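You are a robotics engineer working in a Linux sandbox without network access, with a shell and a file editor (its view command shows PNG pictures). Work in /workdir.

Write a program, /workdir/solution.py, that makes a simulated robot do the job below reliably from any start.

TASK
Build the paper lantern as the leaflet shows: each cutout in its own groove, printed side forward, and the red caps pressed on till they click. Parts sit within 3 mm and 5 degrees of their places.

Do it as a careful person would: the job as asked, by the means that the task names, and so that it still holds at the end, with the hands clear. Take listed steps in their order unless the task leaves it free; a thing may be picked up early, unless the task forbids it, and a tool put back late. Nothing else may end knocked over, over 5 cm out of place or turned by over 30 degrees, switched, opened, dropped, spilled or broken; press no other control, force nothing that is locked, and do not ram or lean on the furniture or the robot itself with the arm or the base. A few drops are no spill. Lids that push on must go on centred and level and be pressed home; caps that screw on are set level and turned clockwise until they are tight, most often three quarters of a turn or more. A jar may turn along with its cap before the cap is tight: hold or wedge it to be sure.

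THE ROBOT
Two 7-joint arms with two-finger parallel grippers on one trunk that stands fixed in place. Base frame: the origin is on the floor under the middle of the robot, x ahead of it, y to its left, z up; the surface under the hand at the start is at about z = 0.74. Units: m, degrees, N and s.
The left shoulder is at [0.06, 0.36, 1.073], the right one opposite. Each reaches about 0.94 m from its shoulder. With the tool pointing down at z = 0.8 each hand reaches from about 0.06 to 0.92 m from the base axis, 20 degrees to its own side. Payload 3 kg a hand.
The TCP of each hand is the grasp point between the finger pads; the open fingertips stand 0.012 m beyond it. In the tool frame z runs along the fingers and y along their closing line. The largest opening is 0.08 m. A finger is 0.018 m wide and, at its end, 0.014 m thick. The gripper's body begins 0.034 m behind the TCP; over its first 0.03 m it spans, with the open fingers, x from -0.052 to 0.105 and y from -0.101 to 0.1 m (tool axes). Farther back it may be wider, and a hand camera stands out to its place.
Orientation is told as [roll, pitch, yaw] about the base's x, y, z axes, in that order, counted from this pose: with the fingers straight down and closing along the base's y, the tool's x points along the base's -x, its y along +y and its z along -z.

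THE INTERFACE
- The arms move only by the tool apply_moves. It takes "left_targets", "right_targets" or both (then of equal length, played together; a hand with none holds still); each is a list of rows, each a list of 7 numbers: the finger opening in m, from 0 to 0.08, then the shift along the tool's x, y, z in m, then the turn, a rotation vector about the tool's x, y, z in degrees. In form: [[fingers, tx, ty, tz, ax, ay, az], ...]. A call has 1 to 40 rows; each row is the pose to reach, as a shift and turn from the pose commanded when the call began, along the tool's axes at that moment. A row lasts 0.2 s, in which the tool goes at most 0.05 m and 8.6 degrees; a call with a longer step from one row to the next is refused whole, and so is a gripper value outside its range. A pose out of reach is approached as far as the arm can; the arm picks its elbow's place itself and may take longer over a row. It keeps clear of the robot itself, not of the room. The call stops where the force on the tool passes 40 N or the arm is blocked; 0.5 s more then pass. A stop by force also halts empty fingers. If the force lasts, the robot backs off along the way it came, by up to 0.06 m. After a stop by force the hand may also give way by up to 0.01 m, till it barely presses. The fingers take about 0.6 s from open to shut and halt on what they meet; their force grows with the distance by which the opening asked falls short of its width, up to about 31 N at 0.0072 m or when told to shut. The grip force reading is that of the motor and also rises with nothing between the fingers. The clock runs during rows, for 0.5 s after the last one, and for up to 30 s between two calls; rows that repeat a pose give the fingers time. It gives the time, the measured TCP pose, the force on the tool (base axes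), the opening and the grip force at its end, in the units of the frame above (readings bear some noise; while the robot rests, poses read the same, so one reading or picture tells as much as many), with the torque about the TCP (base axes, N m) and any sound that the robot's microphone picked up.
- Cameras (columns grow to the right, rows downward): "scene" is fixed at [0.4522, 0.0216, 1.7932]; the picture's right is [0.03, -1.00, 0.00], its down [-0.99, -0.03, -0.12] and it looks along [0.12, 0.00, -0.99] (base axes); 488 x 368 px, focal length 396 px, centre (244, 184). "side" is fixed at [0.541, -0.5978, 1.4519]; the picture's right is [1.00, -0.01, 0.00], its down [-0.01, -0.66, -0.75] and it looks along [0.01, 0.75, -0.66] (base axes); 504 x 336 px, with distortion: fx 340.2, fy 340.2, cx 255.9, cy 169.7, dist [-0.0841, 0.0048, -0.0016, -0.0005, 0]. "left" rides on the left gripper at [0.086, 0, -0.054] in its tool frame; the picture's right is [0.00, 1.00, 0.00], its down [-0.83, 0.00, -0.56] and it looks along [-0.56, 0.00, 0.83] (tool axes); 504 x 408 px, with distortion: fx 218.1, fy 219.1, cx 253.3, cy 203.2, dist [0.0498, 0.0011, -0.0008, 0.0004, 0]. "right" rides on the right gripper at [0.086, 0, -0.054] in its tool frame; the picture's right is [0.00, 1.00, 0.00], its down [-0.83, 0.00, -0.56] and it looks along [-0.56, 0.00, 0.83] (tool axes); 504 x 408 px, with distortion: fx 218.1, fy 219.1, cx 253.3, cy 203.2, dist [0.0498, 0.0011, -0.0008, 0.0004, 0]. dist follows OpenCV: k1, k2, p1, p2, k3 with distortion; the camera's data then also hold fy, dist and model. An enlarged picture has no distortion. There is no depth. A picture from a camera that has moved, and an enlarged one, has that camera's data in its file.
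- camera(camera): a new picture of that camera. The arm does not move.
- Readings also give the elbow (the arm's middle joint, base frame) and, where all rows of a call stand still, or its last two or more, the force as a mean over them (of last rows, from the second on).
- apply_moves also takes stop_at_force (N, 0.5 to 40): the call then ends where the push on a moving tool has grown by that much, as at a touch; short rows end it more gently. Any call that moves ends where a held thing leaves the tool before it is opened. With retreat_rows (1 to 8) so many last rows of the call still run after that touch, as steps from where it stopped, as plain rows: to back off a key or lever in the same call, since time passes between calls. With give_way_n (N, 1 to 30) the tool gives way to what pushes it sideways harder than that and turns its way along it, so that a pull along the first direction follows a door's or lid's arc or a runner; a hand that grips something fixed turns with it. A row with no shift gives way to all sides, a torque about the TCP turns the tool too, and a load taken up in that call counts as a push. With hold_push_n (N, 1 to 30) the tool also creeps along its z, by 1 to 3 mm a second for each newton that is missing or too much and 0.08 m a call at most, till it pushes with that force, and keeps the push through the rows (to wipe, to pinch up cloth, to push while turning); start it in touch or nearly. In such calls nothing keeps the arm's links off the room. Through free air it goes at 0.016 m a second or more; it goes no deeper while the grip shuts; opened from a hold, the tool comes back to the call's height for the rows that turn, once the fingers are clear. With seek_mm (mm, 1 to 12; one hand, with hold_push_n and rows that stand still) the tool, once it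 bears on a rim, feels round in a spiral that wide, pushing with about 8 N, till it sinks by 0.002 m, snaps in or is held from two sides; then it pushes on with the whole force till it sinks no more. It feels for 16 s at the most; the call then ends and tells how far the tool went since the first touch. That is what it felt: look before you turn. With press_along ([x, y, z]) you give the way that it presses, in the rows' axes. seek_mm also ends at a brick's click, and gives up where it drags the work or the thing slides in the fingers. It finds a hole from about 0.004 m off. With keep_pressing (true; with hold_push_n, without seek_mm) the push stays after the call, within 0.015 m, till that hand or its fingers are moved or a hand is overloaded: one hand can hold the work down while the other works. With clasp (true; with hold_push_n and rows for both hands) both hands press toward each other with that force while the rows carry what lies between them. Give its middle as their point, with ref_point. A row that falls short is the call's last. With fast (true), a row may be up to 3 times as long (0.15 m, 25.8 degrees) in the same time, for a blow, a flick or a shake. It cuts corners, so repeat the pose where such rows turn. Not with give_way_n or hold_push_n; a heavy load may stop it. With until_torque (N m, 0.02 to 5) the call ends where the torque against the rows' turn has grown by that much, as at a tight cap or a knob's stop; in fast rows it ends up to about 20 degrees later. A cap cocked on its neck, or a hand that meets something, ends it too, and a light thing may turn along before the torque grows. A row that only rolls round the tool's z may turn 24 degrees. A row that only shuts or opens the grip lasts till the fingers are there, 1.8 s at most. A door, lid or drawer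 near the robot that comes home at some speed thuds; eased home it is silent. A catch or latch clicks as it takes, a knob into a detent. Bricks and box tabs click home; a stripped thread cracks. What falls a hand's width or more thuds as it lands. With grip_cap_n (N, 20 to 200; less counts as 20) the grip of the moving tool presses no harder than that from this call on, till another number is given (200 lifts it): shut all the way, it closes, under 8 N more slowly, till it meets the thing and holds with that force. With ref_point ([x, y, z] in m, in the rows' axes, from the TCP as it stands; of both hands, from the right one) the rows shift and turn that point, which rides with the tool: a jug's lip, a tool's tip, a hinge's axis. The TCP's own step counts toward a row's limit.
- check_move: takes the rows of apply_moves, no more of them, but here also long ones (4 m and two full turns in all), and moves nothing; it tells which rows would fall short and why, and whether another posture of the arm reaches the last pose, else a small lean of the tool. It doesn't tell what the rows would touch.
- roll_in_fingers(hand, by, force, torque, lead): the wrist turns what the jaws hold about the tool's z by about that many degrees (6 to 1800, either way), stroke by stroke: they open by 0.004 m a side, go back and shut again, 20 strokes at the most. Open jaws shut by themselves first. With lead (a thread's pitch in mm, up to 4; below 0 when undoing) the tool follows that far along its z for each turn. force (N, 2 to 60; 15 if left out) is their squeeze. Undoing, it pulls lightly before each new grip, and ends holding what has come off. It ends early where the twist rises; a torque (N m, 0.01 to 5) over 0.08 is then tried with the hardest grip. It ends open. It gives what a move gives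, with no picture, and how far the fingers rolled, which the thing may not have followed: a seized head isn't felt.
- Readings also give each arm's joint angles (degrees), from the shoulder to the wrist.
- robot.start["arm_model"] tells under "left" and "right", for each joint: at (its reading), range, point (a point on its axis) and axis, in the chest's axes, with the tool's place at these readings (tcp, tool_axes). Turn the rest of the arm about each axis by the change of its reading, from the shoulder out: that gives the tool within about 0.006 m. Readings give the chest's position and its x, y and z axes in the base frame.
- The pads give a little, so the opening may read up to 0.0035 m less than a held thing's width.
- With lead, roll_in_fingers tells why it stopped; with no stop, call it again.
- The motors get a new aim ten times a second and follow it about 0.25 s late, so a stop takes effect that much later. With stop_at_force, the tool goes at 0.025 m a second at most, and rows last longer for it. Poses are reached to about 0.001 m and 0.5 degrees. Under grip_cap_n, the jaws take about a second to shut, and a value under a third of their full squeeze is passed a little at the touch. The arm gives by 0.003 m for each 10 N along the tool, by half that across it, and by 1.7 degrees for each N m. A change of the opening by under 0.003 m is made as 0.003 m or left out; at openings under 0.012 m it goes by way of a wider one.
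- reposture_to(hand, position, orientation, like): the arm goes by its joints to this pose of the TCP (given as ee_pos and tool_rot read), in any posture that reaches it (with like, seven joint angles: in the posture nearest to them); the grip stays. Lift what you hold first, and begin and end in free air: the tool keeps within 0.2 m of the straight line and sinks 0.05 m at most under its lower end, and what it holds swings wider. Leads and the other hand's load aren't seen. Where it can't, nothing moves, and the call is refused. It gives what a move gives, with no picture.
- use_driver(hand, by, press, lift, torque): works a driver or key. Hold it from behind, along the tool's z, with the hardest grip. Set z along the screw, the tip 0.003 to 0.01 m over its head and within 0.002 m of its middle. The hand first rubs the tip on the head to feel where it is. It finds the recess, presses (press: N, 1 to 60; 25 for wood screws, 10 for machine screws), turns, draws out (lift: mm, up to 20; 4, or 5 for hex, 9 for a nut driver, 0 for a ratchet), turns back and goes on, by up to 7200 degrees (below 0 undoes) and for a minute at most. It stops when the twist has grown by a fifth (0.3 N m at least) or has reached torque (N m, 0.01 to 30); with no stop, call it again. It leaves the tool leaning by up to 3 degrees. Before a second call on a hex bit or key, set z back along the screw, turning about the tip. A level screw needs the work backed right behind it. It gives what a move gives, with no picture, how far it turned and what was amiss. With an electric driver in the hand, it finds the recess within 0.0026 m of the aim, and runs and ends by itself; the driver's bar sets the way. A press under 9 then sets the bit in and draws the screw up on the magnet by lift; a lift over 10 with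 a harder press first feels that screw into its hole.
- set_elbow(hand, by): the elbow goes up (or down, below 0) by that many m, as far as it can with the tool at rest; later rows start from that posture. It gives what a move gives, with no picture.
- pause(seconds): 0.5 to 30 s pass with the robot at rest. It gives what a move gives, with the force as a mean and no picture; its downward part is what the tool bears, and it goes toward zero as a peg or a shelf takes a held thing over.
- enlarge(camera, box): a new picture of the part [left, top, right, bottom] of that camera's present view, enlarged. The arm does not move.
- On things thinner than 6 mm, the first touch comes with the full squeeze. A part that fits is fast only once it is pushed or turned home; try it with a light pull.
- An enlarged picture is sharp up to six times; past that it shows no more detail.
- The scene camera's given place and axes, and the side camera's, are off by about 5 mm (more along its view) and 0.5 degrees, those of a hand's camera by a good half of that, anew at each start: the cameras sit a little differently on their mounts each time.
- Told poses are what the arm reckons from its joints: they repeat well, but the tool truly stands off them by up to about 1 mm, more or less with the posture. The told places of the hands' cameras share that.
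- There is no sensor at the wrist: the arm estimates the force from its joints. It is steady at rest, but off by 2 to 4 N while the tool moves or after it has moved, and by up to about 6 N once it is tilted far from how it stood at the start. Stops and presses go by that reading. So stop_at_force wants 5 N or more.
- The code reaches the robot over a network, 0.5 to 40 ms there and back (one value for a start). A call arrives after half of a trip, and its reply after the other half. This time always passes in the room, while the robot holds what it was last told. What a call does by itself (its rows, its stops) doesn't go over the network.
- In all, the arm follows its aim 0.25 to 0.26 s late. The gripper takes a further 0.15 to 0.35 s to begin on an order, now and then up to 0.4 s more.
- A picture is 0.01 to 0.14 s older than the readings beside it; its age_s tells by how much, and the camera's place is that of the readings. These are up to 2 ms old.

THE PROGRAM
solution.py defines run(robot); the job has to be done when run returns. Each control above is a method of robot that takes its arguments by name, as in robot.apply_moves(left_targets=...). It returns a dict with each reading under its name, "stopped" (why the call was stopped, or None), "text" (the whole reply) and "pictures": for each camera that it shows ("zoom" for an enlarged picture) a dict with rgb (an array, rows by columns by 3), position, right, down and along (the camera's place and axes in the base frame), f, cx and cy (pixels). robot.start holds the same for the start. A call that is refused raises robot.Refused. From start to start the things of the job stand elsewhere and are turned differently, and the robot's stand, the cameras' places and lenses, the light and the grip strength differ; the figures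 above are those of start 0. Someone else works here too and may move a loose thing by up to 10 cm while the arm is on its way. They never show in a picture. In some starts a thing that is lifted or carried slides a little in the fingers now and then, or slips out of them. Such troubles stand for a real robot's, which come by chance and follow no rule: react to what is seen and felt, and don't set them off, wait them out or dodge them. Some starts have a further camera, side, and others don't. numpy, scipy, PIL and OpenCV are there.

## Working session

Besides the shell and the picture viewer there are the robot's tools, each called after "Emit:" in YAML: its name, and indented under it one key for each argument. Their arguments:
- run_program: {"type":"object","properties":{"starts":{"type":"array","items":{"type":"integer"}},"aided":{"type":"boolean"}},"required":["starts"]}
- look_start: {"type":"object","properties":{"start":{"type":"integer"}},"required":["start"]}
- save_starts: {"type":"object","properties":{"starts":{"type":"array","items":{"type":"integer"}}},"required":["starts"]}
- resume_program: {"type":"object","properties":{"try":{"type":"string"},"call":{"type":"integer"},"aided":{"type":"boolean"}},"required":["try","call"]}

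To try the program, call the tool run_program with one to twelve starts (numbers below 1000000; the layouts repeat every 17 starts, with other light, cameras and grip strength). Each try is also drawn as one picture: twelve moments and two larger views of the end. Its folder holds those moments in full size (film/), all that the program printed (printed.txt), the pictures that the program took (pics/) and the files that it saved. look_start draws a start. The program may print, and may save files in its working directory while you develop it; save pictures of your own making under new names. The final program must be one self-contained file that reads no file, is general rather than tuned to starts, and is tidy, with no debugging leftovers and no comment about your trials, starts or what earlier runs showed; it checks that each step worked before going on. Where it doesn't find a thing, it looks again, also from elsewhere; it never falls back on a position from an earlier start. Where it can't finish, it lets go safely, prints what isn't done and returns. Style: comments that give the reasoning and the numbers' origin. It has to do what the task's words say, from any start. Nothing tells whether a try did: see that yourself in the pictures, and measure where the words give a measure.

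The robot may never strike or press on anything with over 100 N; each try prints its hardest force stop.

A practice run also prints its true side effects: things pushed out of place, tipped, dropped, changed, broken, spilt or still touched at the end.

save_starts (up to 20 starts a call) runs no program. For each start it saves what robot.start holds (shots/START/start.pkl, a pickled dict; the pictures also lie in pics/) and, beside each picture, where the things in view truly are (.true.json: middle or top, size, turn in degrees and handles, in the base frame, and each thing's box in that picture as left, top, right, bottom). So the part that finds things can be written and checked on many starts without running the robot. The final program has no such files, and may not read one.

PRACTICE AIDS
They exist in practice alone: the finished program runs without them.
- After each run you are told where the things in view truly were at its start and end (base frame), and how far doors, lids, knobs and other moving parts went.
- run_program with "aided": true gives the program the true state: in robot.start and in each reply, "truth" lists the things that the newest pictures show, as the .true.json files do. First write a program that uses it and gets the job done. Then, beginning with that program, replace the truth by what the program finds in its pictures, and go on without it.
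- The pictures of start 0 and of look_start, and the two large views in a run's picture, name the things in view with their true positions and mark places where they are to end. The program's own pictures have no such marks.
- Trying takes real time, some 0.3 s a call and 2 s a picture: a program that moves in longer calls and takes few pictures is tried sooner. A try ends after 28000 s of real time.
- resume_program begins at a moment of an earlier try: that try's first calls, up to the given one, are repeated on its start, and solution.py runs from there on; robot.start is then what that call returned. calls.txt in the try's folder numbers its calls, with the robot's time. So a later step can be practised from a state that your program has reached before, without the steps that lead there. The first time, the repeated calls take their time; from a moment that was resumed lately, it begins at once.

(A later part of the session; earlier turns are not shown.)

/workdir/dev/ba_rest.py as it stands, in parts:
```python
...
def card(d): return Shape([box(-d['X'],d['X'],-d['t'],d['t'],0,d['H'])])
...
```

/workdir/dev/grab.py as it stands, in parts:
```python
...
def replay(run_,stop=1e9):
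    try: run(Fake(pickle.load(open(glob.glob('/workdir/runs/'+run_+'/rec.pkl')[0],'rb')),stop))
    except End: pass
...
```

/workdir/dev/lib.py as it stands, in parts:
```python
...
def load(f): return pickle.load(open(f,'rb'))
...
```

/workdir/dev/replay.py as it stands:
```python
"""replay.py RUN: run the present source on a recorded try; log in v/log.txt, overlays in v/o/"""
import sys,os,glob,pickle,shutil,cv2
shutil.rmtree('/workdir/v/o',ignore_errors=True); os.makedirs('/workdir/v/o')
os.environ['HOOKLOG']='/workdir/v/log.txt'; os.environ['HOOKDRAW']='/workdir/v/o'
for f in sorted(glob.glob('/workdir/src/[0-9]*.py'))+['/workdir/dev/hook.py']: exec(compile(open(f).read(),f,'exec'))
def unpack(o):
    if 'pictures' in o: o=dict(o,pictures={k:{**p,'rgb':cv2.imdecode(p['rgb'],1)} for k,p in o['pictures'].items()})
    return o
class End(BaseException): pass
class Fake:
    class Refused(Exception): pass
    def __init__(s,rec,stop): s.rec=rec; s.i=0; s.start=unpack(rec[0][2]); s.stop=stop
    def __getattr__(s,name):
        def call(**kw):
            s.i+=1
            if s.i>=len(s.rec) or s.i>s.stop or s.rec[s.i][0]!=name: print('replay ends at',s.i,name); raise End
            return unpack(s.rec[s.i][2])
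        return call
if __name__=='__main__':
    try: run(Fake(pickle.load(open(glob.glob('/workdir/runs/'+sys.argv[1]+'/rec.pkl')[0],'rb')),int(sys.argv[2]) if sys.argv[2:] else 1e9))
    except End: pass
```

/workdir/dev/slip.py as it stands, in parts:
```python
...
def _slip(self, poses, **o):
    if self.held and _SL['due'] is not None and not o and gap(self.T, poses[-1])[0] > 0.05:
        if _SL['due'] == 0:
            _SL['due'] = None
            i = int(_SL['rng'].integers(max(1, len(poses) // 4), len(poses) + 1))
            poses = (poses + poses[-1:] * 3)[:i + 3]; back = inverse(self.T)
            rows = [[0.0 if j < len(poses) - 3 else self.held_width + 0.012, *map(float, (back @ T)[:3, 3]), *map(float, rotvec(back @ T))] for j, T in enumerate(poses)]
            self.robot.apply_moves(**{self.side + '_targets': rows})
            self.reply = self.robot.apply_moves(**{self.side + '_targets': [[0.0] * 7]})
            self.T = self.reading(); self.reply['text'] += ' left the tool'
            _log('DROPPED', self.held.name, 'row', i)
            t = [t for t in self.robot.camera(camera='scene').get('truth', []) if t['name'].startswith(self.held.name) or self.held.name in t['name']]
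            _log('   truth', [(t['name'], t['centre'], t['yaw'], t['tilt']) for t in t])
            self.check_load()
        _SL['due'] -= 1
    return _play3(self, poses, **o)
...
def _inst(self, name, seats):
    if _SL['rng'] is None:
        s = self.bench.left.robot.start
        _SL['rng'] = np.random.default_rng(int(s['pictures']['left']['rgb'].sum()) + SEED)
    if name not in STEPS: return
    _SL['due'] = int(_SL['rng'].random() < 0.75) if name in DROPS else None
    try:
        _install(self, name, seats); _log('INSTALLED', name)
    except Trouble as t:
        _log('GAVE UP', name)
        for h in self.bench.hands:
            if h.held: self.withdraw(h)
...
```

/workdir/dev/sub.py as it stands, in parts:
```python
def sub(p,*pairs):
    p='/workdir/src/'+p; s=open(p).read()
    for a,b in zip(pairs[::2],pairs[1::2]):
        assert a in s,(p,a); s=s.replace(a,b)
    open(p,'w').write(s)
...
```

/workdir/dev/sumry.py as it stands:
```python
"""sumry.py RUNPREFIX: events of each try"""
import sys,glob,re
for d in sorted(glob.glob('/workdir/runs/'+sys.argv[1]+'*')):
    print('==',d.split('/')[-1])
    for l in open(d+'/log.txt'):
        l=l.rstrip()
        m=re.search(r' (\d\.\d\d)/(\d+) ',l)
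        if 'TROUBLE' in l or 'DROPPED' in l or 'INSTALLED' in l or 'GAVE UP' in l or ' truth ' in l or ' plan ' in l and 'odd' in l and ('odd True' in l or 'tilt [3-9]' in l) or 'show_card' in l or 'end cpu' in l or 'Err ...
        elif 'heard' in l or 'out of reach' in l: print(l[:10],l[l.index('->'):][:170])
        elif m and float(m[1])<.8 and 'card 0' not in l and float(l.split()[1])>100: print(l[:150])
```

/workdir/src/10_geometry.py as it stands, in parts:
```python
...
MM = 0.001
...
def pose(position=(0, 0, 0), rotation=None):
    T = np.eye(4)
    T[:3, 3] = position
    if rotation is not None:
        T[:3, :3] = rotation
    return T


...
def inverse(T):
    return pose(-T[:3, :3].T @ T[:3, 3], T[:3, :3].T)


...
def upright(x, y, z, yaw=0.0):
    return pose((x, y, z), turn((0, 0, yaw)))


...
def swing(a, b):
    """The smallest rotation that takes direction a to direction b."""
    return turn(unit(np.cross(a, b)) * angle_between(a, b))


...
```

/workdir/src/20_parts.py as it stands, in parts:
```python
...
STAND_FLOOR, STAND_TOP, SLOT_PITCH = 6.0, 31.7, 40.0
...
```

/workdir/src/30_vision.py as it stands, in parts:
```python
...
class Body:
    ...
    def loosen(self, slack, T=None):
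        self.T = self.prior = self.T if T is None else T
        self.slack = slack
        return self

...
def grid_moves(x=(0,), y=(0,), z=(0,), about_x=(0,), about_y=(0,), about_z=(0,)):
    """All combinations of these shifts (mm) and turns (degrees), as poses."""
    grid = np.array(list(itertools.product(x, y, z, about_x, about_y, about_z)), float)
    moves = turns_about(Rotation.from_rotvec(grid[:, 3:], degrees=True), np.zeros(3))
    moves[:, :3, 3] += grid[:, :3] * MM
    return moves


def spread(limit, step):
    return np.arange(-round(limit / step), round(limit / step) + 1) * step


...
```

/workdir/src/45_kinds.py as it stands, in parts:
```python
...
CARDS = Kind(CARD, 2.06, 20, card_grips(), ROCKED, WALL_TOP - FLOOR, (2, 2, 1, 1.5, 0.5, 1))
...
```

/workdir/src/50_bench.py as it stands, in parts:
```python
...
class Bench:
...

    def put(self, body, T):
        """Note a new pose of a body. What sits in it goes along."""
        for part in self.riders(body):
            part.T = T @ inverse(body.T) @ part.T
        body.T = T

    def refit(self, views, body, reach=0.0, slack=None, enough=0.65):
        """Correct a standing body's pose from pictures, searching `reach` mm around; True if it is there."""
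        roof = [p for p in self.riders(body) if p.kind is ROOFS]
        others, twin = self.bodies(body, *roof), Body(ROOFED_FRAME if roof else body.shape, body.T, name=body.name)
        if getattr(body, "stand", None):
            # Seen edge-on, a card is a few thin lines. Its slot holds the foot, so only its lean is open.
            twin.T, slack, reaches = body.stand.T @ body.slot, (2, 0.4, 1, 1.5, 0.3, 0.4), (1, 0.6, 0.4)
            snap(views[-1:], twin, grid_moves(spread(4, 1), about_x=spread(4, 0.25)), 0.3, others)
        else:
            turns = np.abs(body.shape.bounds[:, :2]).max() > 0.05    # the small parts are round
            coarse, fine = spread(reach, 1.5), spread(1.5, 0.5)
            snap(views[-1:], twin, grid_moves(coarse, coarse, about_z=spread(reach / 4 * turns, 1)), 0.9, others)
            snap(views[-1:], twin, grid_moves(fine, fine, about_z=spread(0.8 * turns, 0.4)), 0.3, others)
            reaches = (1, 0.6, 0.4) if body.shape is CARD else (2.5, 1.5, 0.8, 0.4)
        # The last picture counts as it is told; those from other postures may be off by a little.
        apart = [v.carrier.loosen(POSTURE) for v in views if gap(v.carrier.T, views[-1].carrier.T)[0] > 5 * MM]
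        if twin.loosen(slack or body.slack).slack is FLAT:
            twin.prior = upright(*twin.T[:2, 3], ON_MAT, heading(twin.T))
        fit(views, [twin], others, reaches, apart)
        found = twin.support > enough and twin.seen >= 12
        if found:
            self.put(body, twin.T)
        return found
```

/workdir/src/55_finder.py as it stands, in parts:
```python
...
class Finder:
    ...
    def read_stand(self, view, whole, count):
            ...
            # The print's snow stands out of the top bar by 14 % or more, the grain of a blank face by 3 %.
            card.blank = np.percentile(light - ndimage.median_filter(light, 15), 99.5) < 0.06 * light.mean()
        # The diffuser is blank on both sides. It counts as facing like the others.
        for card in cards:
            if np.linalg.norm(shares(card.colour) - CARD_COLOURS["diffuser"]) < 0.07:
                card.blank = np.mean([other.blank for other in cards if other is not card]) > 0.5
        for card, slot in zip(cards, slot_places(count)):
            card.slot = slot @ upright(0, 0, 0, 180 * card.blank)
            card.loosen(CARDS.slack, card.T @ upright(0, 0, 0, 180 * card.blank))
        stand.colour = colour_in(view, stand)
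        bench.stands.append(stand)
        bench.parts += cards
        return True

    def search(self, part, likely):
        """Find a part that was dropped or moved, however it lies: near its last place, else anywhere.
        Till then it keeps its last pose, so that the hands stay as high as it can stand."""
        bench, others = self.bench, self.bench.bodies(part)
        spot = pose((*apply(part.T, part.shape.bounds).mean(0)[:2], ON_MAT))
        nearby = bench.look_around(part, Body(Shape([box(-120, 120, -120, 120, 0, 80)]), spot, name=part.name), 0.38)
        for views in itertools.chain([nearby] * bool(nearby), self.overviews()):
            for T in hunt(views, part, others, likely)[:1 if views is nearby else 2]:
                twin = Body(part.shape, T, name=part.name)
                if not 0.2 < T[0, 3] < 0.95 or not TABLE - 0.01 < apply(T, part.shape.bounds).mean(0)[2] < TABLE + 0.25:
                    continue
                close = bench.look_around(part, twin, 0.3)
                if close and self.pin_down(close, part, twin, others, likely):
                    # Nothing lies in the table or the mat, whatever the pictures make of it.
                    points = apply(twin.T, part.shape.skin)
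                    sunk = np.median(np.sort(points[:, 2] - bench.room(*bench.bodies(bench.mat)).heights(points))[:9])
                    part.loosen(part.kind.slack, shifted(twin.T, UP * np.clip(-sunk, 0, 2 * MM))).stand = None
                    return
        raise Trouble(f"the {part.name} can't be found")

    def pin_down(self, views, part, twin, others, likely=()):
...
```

```bash
cd /workdir; python - <<'EOF'
exec(open('dev/sub.py').read())
sub('50_bench.py','''        found = twin.support > enough and twin.seen >= 12
        if found:
            self.put(body, twin.T)
''','''        found = twin.support > enough and twin.seen >= 12
        if found:
            # A card counts as upright in its slot. The pads will make it so: one that leans may lift its stand.
            self.put(body, pose(twin.T[:3, 3], body.T[:3, :3]) if in_slot else twin.T)
''','''        if getattr(body, "stand", None):
''','''        in_slot = getattr(body, "stand", None)
        if in_slot:
''','grid_moves(spread(4, 1), about_x=spread(4, 0.25))','grid_moves(spread(4, 1), about_x=spread(5, 0.25))',
'''    def put(self, body, T):''','''    def note_slot(self, card):
        """A card that fell stands in a slot again if it is on edge, with its foot between a stand's posts."""
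        for stand in self.stands:
            off = inverse(stand.T) @ card.T
            x, y, z = off[:3, 3] / MM
            if abs(x) < 20 and abs(y) < 70 and STAND_FLOOR / 2 < z < STAND_TOP - 5 and off[2, 2] > 0.98:
                foot = np.array([x, round(2 * y / SLOT_PITCH) * SLOT_PITCH / 2, z]) * MM
                card.stand, card.slot = stand, pose(foot, swing(off[:3, 1], (0, np.sign(off[1, 1]), 0)) @ off[:3, :3])
                card.T = stand.T @ card.slot

    def put(self, body, T):''')
sub('55_finder.py','''            card.loosen(CARDS.slack, card.T @ upright(0, 0, 0, 180 * card.blank))
''','''            card.loosen(CARDS.slack, stand.T @ card.slot)
''','''np.clip(-sunk, 0, 2 * MM))).stand = None
''','''np.clip(-sunk, 0, 2 * MM))).stand = None
                    if part.kind is CARDS:
                        bench.note_slot(part)
''')
EOF
cat > dev/cfg.py <<'EOF'
SEED = 0
STEPS = DROPS = ('diffuser', 'star', 'mountain', 'forest', 'village')
EOF
sed -i "s/i = int(_SL\['rng'\].integers(max(1, len(poses) \/\/ 4), len(poses) + 1))/i = int(_SL['rng'].integers(max(1, len(poses) \/\/ 4), len(poses) + 1) if _SL['first'] else _SL['rng'].integers(2, max(3, len(poses) * 0.8)))/; s/_SL\['due'\] = int(_SL\['rng'\].random() < 0.75) if name in DROPS else None/_SL['due'] = int(_SL['rng'].random() < 0.8) if name in DROPS else None; _SL['first'] = _SL['due'] == 0/" dev/slip.py
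sed -i 's/elif m and float(m\[1\])<.8/elif m and "stand" not in l and float(m[1])<.7/' dev/sumry.py
python dev/build.py dev/hook.py dev/cfg.py dev/slip.py
```

```text
2208 lines
```

Emit:
run_program:
  starts: [0,10,11]
  aided: true

```text
start 0: the program ran to its end; ended at 582 s after 257 calls; force stops 0; side effects: none; picture: runs/024_start0/film.png
truly, at the start (base frame, m): lantern frame middle [0.642, 0.12, 0.815], turned -90.0 degrees; gate cutout middle [0.735, -0.1, 0.806], turned -90.0 degrees; fir cutout middle [0.695, 0.34, 0.806], turned -90.0 degrees; village cutout middle [0.775, -0.1, 0.806], turned -90.0 degrees; forest cutout middle [0.775, 0.34, 0.806], turned -90.0 degrees; mountain cutout middle [0.695, -0.1, 0.806], turned -90.0 degrees; star cutout middle [0.737, 0.34, 0.806], turned -90.0 degrees; diffuser sheet middle [0.815, 0.34, 0.806], turned -90.0 degrees; roof frame middle [0.534, 0.344, 0.763], turned 159.0 degrees; battery tealight middle [0.537, -0.193, 0.767], turned -117.0 degrees; battery tealight middle [0.6, -0.16, 0.767], turned 60.0 degrees; pin cap middle [0.549, -0.063, 0.758], turned -24.0 degrees; pin cap middle [0.699, -0.225, 0.758], turned 92.0 degrees; card stand middle [0.735, -0.1, 0.764], turned -90.0 degrees; project board middle [0.69, 0.12, 0.744], turned -90.0 degrees; card stand middle [0.755, 0.34, 0.764], turned -90.0 degrees
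truly, at the end (base frame, m): lantern frame middle [0.642, 0.12, 0.815], turned -90.0 degrees; gate cutout middle [0.735, -0.1, 0.806], turned -90.0 degrees; fir cutout middle [0.695, 0.34, 0.806], turned -90.0 degrees; village cutout middle [0.598, 0.12, 0.814], turned -90.0 degrees; forest cutout middle [0.775, 0.34, 0.806], turned -90.0 degrees; mountain cutout middle [0.671, 0.117, 0.83], turned -180.0 degrees; star cutout middle [0.643, 0.12, 0.814], turned -90.0 degrees; diffuser sheet middle [0.714, 0.167, 0.786], turned -86.0 degrees; roof frame middle [0.534, 0.344, 0.763], turned 159.0 degrees; battery tealight middle [0.537, -0.193, 0.767], turned -117.0 degrees; battery tealight middle [0.6, -0.16, 0.767], turned 60.0 degrees; pin cap middle [0.549, -0.063, 0.758], turned -24.0 degrees; pin cap middle [0.699, -0.225, 0.758], turned 92.0 degrees; napkin middle [0.393, -0.619, 0.761], its own corners [[0.403, -0.575, 0.74], [0.446, -0.665, 0.747], [0.327, -0.732, 0.74], [0.28, -0.566, 0.74]], 35% lying open
A setback: the diffuser slipped out of the fingers.
A setback: neither hand can get hold of the diffuser.
A setback: neither hand can get hold of the diffuser.
A setback: neither hand can get hold of the diffuser.
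A setback: neither hand can get hold of the diffuser.
A setback: neither hand can get hold of the diffuser.
A setback: neither hand can get hold of the diffuser.
A setback: neither hand can get hold of the diffuser.
A setback: neither hand can get hold of the diffuser.
A setback: neither hand can get hold of the diffuser.
A setback: the star slipped out of the fingers.
A setback: the mountain slipped out of the fingers.
A setback: neither hand can get hold of the mountain.
A setback: neither hand can get hold of the mountain.
A setback: neither hand can get hold of the mountain.
A setback: neither hand can get hold of the mountain.
A setback: neither hand can get hold of the mountain.
A setback: neither hand can get hold of the mountain.
A setback: neither hand can get hold of the mountain.
A setback: neither hand can get hold of the mountain.
A setback: neither hand can get hold of the mountain.
A setback: neither hand can get hold of the forest.
A setback: neither hand can get hold of the forest.
A setback: neither hand can get hold of the forest.
A setback: neither hand can get hold of the forest.
A setback: neither hand can get hold of the forest.
A setback: neither hand can get hold of the forest.
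A setback: neither hand can get hold of the forest.
A setback: neither hand can get hold of the forest.
A setback: neither hand can get hold of the forest.
A setback: neither hand can get hold of the forest.
A setback: the village slipped out of the fingers.
A setback: the village slipped out of the fingers.
The lantern is built.

start 10: the program ran to its end; ended at 579 s after 308 calls; force stops 0; side effects: none; picture: runs/024_start10/film.png
truly, at the start (base frame, m): lantern frame middle [0.692, 0.12, 0.815], turned -90.0 degrees; gate cutout middle [0.785, -0.1, 0.806], turned -90.0 degrees; fir cutout middle [0.745, 0.34, 0.806], turned -90.0 degrees; village cutout middle [0.825, -0.1, 0.806], turned -90.0 degrees; forest cutout middle [0.825, 0.34, 0.806], turned -90.0 degrees; mountain cutout middle [0.745, -0.1, 0.806], turned -90.0 degrees; star cutout middle [0.787, 0.34, 0.806], turned -90.0 degrees; diffuser sheet middle [0.865, 0.34, 0.806], turned -90.0 degrees; roof frame middle [0.566, 0.349, 0.762], turned -154.0 degrees; battery tealight middle [0.472, -0.048, 0.759], turned -124.0 degrees; battery tealight middle [0.64, -0.069, 0.767], turned 146.0 degrees; pin cap middle [0.476, -0.182, 0.75], turned -9.0 degrees; pin cap middle [0.736, -0.268, 0.758], turned -101.0 degrees; card stand middle [0.805, 0.34, 0.764], turned -90.0 degrees; project board middle [0.74, 0.12, 0.744], turned -90.0 degrees
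truly, at the end (base frame, m): lantern frame middle [0.692, 0.12, 0.815], turned -90.0 degrees; gate cutout middle [0.787, -0.1, 0.806], turned -90.0 degrees; fir cutout middle [0.745, 0.34, 0.806], turned -90.0 degrees; village cutout middle [0.648, 0.12, 0.814], turned -90.0 degrees; forest cutout middle [0.663, 0.12, 0.814], turned -90.0 degrees; mountain cutout middle [0.678, 0.12, 0.814], turned -90.0 degrees; star cutout middle [0.693, 0.12, 0.814], turned -90.0 degrees; diffuser sheet middle [0.708, 0.119, 0.814], turned -90.0 degrees; roof frame middle [0.566, 0.349, 0.762], turned -154.0 degrees; battery tealight middle [0.472, -0.048, 0.759], turned -124.0 degrees; battery tealight middle [0.64, -0.069, 0.767], turned 146.0 degrees; pin cap middle [0.476, -0.182, 0.75], turned -9.0 degrees; pin cap middle [0.736, -0.268, 0.758], turned -101.0 degrees; napkin middle [0.443, -0.619, 0.761], its own corners [[0.453, -0.575, 0.74], [0.496, -0.665, 0.747], [0.377, -0.732, 0.74], [0.33, -0.566, 0.74]], 35% lying open
A setback: the diffuser slipped out of the fingers.
A setback: the star slipped out of the fingers.
A setback: the mountain slipped out of the fingers.
A setback: the forest slipped out of the fingers.
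A setback: the village slipped out of the fingers.
The lantern is built.

start 11: the program ran to its end; ended at 769 s after 355 calls; force stops 0; side effects: none; picture: runs/024_start11/film.png
truly, at the start (base frame, m): lantern frame middle [0.545, 0.254, 0.815], turned 103.0 degrees; gate cutout middle [0.742, -0.05, 0.806], turned -90.0 degrees; fir cutout middle [0.703, 0.39, 0.806], turned -90.0 degrees; village cutout middle [0.782, -0.05, 0.806], turned -90.0 degrees; forest cutout middle [0.783, 0.39, 0.806], turned -90.0 degrees; mountain cutout middle [0.702, -0.05, 0.806], turned -90.0 degrees; star cutout middle [0.745, 0.39, 0.806], turned -90.0 degrees; diffuser sheet middle [0.823, 0.39, 0.806], turned -90.0 degrees; roof frame middle [0.56, 0.459, 0.763], turned 15.0 degrees; battery tealight middle [0.59, 0.052, 0.767], turned 167.0 degrees; battery tealight middle [0.561, -0.018, 0.767], turned 10.0 degrees; pin cap middle [0.561, -0.067, 0.758], turned 12.0 degrees; pin cap middle [0.746, -0.151, 0.758], turned 21.0 degrees; napkin middle [0.393, -0.569, 0.761], its own corners [[0.404, -0.524, 0.74], [0.447, -0.615, 0.747], [0.327, -0.682, 0.74], [0.28, -0.516, 0.74]], 35% lying open; napkin middle [0.608, -0.582, 0.763], its own corners [[0.628, -0.554, 0.742], [0.66, -0.623, 0.76], [0.683, -0.635, 0.786], [0.515, -0.648, 0.74]], 27% lying open; card stand middle [0.763, 0.39, 0.764], turned -90.0 degrees
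truly, at the end (base frame, m): lantern frame middle [0.545, 0.254, 0.815], turned 103.0 degrees; gate cutout middle [0.741, -0.05, 0.806], turned -90.0 degrees; fir cutout middle [0.701, 0.391, 0.806], turned -90.0 degrees; village cutout middle [0.588, 0.265, 0.814], turned 103.0 degrees; forest cutout middle [0.574, 0.261, 0.814], turned 103.0 degrees; mountain cutout middle [0.599, 0.005, 0.774], turned -135.0 degrees; star cutout middle [0.545, 0.254, 0.814], turned 103.0 degrees; diffuser sheet middle [0.53, 0.251, 0.814], turned 103.0 degrees; roof frame middle [0.56, 0.459, 0.763], turned 15.0 degrees; battery tealight middle [0.59, 0.052, 0.767], turned 167.0 degrees; battery tealight middle [0.56, -0.018, 0.767], turned 10.0 degrees; pin cap middle [0.56, -0.067, 0.758], turned 12.0 degrees; pin cap middle [0.746, -0.151, 0.758], turned 21.0 degrees; napkin middle [0.393, -0.569, 0.761], its own corners [[0.404, -0.524, 0.74], [0.447, -0.615, 0.747], [0.327, -0.682, 0.74], [0.28, -0.516, 0.74]], 35% lying open
A setback: the diffuser slipped out of the fingers.
A setback: the star slipped out of the fingers.
A setback: the mountain slipped out of the fingers.
A setback: the left hand can't take the mountain over.
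A setback: the left hand can't take the mountain over.
A setback: the left hand can't take the mountain over.
A setback: the left hand can't take the mountain over.
A setback: the left hand can't take the mountain over.
A setback: the left hand can't take the mountain over.
A setback: the left hand can't take the mountain over.
A setback: the left hand can't take the mountain over.
A setback: the left hand can't take the mountain over.
A setback: the forest slipped out of the fingers.
A setback: the village slipped out of the fingers.
The lantern is built.
```

```bash
cd /workdir; python dev/sumry.py 024 | cut -c1-170 | uniq -f2 | grep -v "neither"; grep -n "plan mountain" runs/024_start11/log.txt
```

```text
== 024_start0
 63 110.0  -> [658.5 135.5 1013.4] F [0.6 1.2 -0.8] w 13.3 g 0 heard: thud
 64 111.1 DROPPED diffuser row 4
 65 111.1    truth [('diffuser sheet', [0.683, 0.176, 0.818], -92.0, 17)]
 65 111.1 TROUBLE the diffuser slipped out of the fingers
 80 144.7   fit [74, 76, 80] diffuser 0.35/511 moved [2.1 -1.6 1.4][-3.6 -0.5 2.3] at [682.1 -106.9 779.7] -89.0 tilt 85.7
 96 185.4   fit [92, 94, 96] diffuser 0.22/241 moved [-1.8 -0.9 1.6][0.4 3.8 1.6] at [770.0 689.8 989.2] -5.2 tilt 24.4
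104 213.2   fit [100, 102, 104] diffuser 0.22/232 moved [-1.6 1.8 -1.4][1.1 3.8 2.0] at [769.8 682.7 997.6] -7.4 tilt 29.9
113 243.1   fit [109, 111, 113] diffuser 0.36/211 moved [-6.7 15.3 -6.2][-8.5 0.0 1.7] at [577.6 -744.0 749.6] 179.9 tilt 76.9
124 267.6   fit [117, 120, 124] diffuser 0.46/526 moved [-0.5 0.1 0.4][0.9 0.3 -0.6] at [675.3 -100.3 774.6] -89.8 tilt 70.5
135 304.6   fit [131, 133, 135] diffuser 0.66/253 moved [-8.6 5.6 -4.0][-19.6 -1.0 -8.0] at [584.7 -744.5 743.1] 179.8 tilt 88.7
135 304.6 TROUBLE the diffuser couldn't be built in
135 304.6 GAVE UP diffuser
146 344.2 DROPPED star row 5
147 344.2    truth [('star cutout', [0.643, 0.12, 0.814], -90.0, 0)]
147 344.2 TROUBLE the star slipped out of the fingers
164 380.4 INSTALLED star
174 395.4 DROPPED mountain row 3
175 395.4    truth [('mountain cutout', [0.671, 0.117, 0.83], -180.0, 90)]
175 395.4 TROUBLE the mountain slipped out of the fingers
191 428.5   fit [185, 187, 191] mountain 0.68/566 moved [0.6 -1.1 1.0][-0.1 -0.0 0.3] at [672.0 64.9 829.8] 0.0 tilt 90.0
191 428.5 TROUBLE the mountain couldn't be built in
191 428.5 GAVE UP mountain
191 428.5 TROUBLE the forest couldn't be built in
191 428.5 GAVE UP forest
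199 469.1 TROUBLE the village slipped out of the fingers
221 517.7 DROPPED village row 3
222 517.7    truth [('village cutout', [0.776, -0.098, 0.806], -90.0, 1)]
222 517.7 TROUBLE the village slipped out of the fingers
256 578.7 INSTALLED village
257 582.1 end cpu 1666
== 024_start10
 67 119.0 DROPPED diffuser row 6
 68 119.0    truth [('diffuser sheet', [0.708, 0.12, 0.814], -90.0, 0)]
 68 119.0 TROUBLE the diffuser slipped out of the fingers
 81 144.3   fit [77, 79, 81] diffuser 0.63/413 moved [0.4 0.9 -3.0][0.1 0.1 0.1] at [709.0 120.1 764.0] -89.9 tilt 0.8
 84 154.8 INSTALLED diffuser
 94 169.7 DROPPED star row 5
 95 169.7    truth [('star cutout', [0.689, 0.119, 0.884], -96.0, 31)]
 95 169.7 TROUBLE the star slipped out of the fingers
132 240.4 INSTALLED star
143 259.1 DROPPED mountain row 5
144 259.1    truth [('mountain cutout', [0.677, 0.12, 0.885], -89.0, 29)]
144 259.1 TROUBLE the mountain slipped out of the fingers
160 291.0   fit [156, 158, 160] mountain 0.65/550 moved [1.3 0.4 -1.0][-0.0 -0.5 0.0] at [679.3 143.9 840.4] -89.0 tilt 27.7
181 330.6 INSTALLED mountain
190 343.0 DROPPED forest row 2
191 343.0    truth [('forest cutout', [0.825, 0.339, 0.806], -90.0, 0)]
191 343.0 TROUBLE the forest slipped out of the fingers
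215 393.0   fit [215] corners 0.50/6 moved [-0.2 0.0 -0.1][-0.0 -0.0 0.0] at [-15.3 0.0 101.4] 180.0 tilt 0.1
215 393.0 show_card left
235 420.7 INSTALLED forest
245 438.8  -> [672.0 73.7 1012.0] F [0.7 -0.4 -1.0] w 13.7 g 0 heard: thud
246 439.7 DROPPED village row 3
247 439.7    truth [('village cutout', [0.753, 0.004, 0.794], -108.0, 52)]
247 439.7 TROUBLE the village slipped out of the fingers
264 476.5 plan village left grasp [-70.5 -14.9 77.5] lean 60 width 9 odd True tool tilt 13 cpu 3.9
290 546.5   fit [290] corners 0.50/6 moved [-0.2 -0.0 0.1][0.0 -0.0 0.0] at [-7.4 0.0 117.4] -0.0 tilt 24.3
290 546.5 show_card right
307 575.1 INSTALLED village
308 578.8 end cpu 107
== 024_start11
 79 141.5 DROPPED diffuser row 8
 80 141.5    truth [('diffuser sheet', [0.708, 0.331, 0.91], -162.0, 0)]
 80 141.5 TROUBLE the diffuser slipped out of the fingers
112 200.3 INSTALLED diffuser
122 218.9 DROPPED star row 15
123 218.9    truth [('star cutout', [0.662, 0.129, 0.756], -139.0, 98)]
123 218.9 TROUBLE the star slipped out of the fingers
137 246.7 plan star left grasp [-70.5 -12.0 40.0] lean 90 width 9 odd True tool tilt 8 cpu 4.4
175 344.1 INSTALLED star
185 361.0 DROPPED mountain row 5
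186 361.0    truth [('mountain cutout', [0.599, 0.005, 0.774], -135.0, 68)]
186 361.0 TROUBLE the mountain slipped out of the fingers
201 391.9 plan mountain right grasp [0.0 12.0 97.0] lean 90 width 14 odd True tool tilt 22 cpu 4.4
209 421.7 TROUBLE the left hand can't take the mountain over
209 421.7 TROUBLE the mountain couldn't be built in
209 421.7 GAVE UP mountain
224 455.9 DROPPED forest row 5
225 455.9    truth [('forest cutout', [0.829, 0.342, 0.772], -90.0, 122)]
225 455.9 TROUBLE the forest slipped out of the fingers
239 484.6 plan forest left grasp [-70.5 -14.8 77.5] lean 135 width 9 odd True tool tilt 14 cpu 3.0
251 532.6  -> [454.9 -181.1 1059.2] F [-4.8 -0.2 -1.1] w 80.1 g 0 right hand out of reach, approached as far as the arm can: row 7 (row 7: joint 2, 7 at its end (1 is at 
281 598.4 INSTALLED forest
291 620.8  -> [679.7 101.7 1025.5] F [-0.1 -1.4 0.4] w 13.3 g 0 heard: thud
292 622.0 DROPPED village row 10
293 622.0    truth [('village cutout', [0.726, 0.146, 0.749], -157.0, 90)]
293 622.0 TROUBLE the village slipped out of the fingers
310 659.9 plan village left grasp [-40.0 12.0 12.5] lean 90 width 25 odd True tool tilt 0 cpu 4.4
336 730.6   fit [336] corners 0.50/6 moved [1.0 0.0 0.3][-0.0 0.0 0.0] at [12.1 0.0 103.3] 180.0 tilt 15.7
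336 730.6 show_card right
343 745.6   fit [343] corners 0.50/6 moved [0.9 -0.0 0.2][-0.0 0.0 0.0] at [12.2 -0.0 103.3] 180.0 tilt 15.7
346 748.4   fit [346] corners 0.67/6 moved [1.0 -0.0 -0.1][0.0 -0.1 -0.0] at [12.2 -0.0 103.7] -180.0 tilt 15.6
354 764.6 INSTALLED village
355 768.7 end cpu 147
258:175 344.1 plan mountain left grasp [-25.0 0.0 103.0] lean 16 width 2.06 odd False tool tilt 16 cpu 1.4
290:201 391.9 plan mountain right grasp [0.0 12.0 97.0] lean 90 width 14 odd True tool tilt 22 cpu 4.4
```

View /workdir/runs/024_start0/film.png

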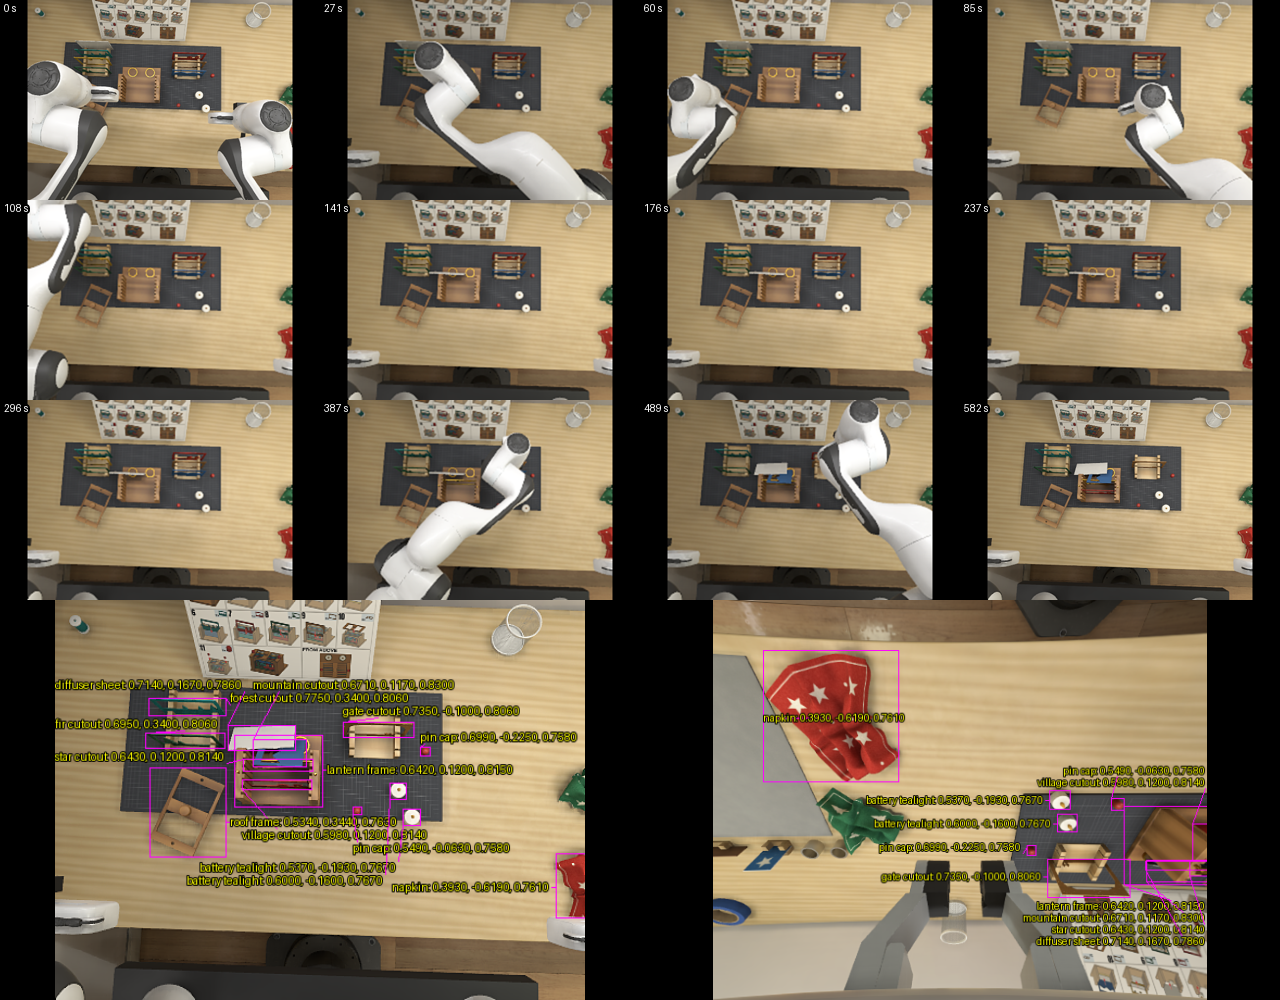

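```bash
cd /workdir; grep -E "hunt|fit" runs/024_start0/log.txt | awk '$1>=65 && $1<=135' | cut -c1-170; ls runs/024_start0/pics | sed -n '25,40p' | tr '\n' ' '; cat dev/grab.py dev/tile.py
```

```text
 72 122.1   hunt [68, 70, 72] diffuser [716 -105 797]71 [646 -86 873]26 [676 173 844]20 cpu 8.0
 80 144.7   hunt [74, 76, 80] diffuser [732 -105 785]82 [710 -59 880]35 [714 -175 849]37 cpu 7.1
 80 144.7   fit [74, 76, 80] diffuser 0.35/511 moved [2.1 -1.6 1.4][-3.6 -0.5 2.3] at [682.1 -106.9 779.7] -89.0 tilt 85.7
 89 167.8   hunt [83, 86, 89] diffuser [709 556 1023]83 [768 614 970]60 [689 150 801]41 cpu 5.9
 96 185.4   hunt [92, 94, 96] diffuser [749 697 1034]28 [821 722 1000]35 [774 753 923]53 cpu 6.1
 96 185.4   fit [92, 94, 96] diffuser 0.22/241 moved [-1.8 -0.9 1.6][0.4 3.8 1.6] at [770.0 689.8 989.2] -5.2 tilt 24.4
 98 194.3   hunt [83, 86, 89, 98] diffuser [706 554 1023]86 [763 602 977]44 [724 -100 788]76 cpu 9.4
104 213.2   hunt [100, 102, 104] diffuser [742 689 1043]34 [816 711 1001]37 [769 730 930]24 cpu 7.0
104 213.2   fit [100, 102, 104] diffuser 0.22/232 moved [-1.6 1.8 -1.4][1.1 3.8 2.0] at [769.8 682.7 997.6] -7.4 tilt 29.9
107 226.2   hunt [83, 86, 89, 98, 107] diffuser [589 -700 870]31 [723 -101 790]73 [689 173 802]51 cpu 8.6
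113 243.1   hunt [109, 111, 113] diffuser [569 -792 785]68 [545 -791 902]89 [429 -770 792]40 cpu 5.6
113 243.1   fit [109, 111, 113] diffuser 0.36/211 moved [-6.7 15.3 -6.2][-8.5 0.0 1.7] at [577.6 -744.0 749.6] 179.9 tilt 76.9
124 267.6   hunt [117, 120, 124] diffuser [724 -100 791]71 [692 -61 874]48 [728 -183 865]44 cpu 6.7
124 267.6   fit [117, 120, 124] diffuser 0.46/526 moved [-0.5 0.1 0.4][0.9 0.3 -0.6] at [675.3 -100.3 774.6] -89.8 tilt 70.5
128 281.5   hunt [83, 86, 89, 98, 107, 128] diffuser [588 -699 873]34 [684 162 814]30 [911 378 948]46 cpu 10.9
135 304.6   hunt [131, 133, 135] diffuser [572 -795 766]69 [386 -703 887]79 [424 -720 678]73 cpu 7.5
135 304.6   fit [131, 133, 135] diffuser 0.66/253 moved [-8.6 5.6 -4.0][-19.6 -1.0 -8.0] at [584.7 -744.5 743.1] 179.8 tilt 88.7
026_zoom.json 026_zoom.png 029_zoom.json 029_zoom.png 031_zoom.json 031_zoom.png 032_zoom.json 032_zoom.png 035_zoom.json 035_zoom.png 037_zoom.json 037_zoom.png 040_zoom.json 040_zoom.png 042_zoom.json 042_zoom.png """helpers: run a replay and keep the views and fits"""
import sys,os; sys.path.insert(0,'/workdir/dev')
exec(open('/workdir/dev/replay.py').read().split("if __name__")[0])
os.environ['HOOKDRAW']=''
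FITS=[]
_f2=fit
def fit(views,bodies,others=(),reaches=(4,2,1,.5),also_free=()):
    O=_f2(views,bodies,others,reaches,also_free)
    FITS.append((list(views),[(b.name,b.T,b.hand,b.shape,b.support) for b in bodies],[Body(o.shape,o.T,hand=o.hand,name=o.name) for o in others]))
    return O
def replay(run_,stop=1e9):
    try: run(Fake(pickle.load(open(glob.glob('/workdir/runs/'+run_+'/rec.pkl')[0],'rb')),stop))
    except End: pass
src=open('/workdir/dev/lib.py').read().split('\n',2)[2]
exec(src)
import sys
from PIL import Image, ImageDraw
out=sys.argv[1]; cols=int(sys.argv[2]); sc=float(sys.argv[3]); fs=sys.argv[4:]
rot=False
if fs[0]=='rot': rot=True; fs=fs[1:]
ims=[Image.open(f).convert('RGB') for f in fs]
if rot: ims=[i.rotate(180) for i in ims]
w=int(max(i.size[0] for i in ims)*sc);h=int(max(i.size[1] for i in ims)*sc)
W=Image.new('RGB',(w*cols,h*((len(ims)+cols-1)//cols)))
for k,i in enumerate(ims):
    i=i.resize((int(i.size[0]*sc),int(i.size[1]*sc)),Image.LANCZOS)
    ImageDraw.Draw(i).text((3,3),fs[k].split('/')[-1],fill=(255,255,0))
    W.paste(i,((k%cols)*w,(k//cols)*h))
W.save(out)
```

```bash
cd /workdir; cat > dev/hunts.py <<'EOF'
"""hunts.py RUN [stop]: replay a try with the recorded poses and save the arguments of every hunt to /tmp/hunts/RUN_N.pkl"""
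import sys,os
exec(open('/workdir/dev/replay.py').read().split("if __name__")[0])
os.environ['HOOKDRAW']=''
EOF
rm dev/hunts.py; python - <<'EOF'
import pickle,cv2,numpy as np
rec=pickle.load(open('/workdir/runs/024_start0/rec.pkl','rb'))
ims=[cv2.imdecode(rec[i][2]['pictures']['zoom']['rgb'],1) for i in (68,70,72,83,86,89)]
cv2.imwrite('/workdir/v/a.png',np.vstack([np.hstack(ims[:3]),np.hstack(ims[3:])])[...,::-1])
EOF
```

```text
(no output)
```

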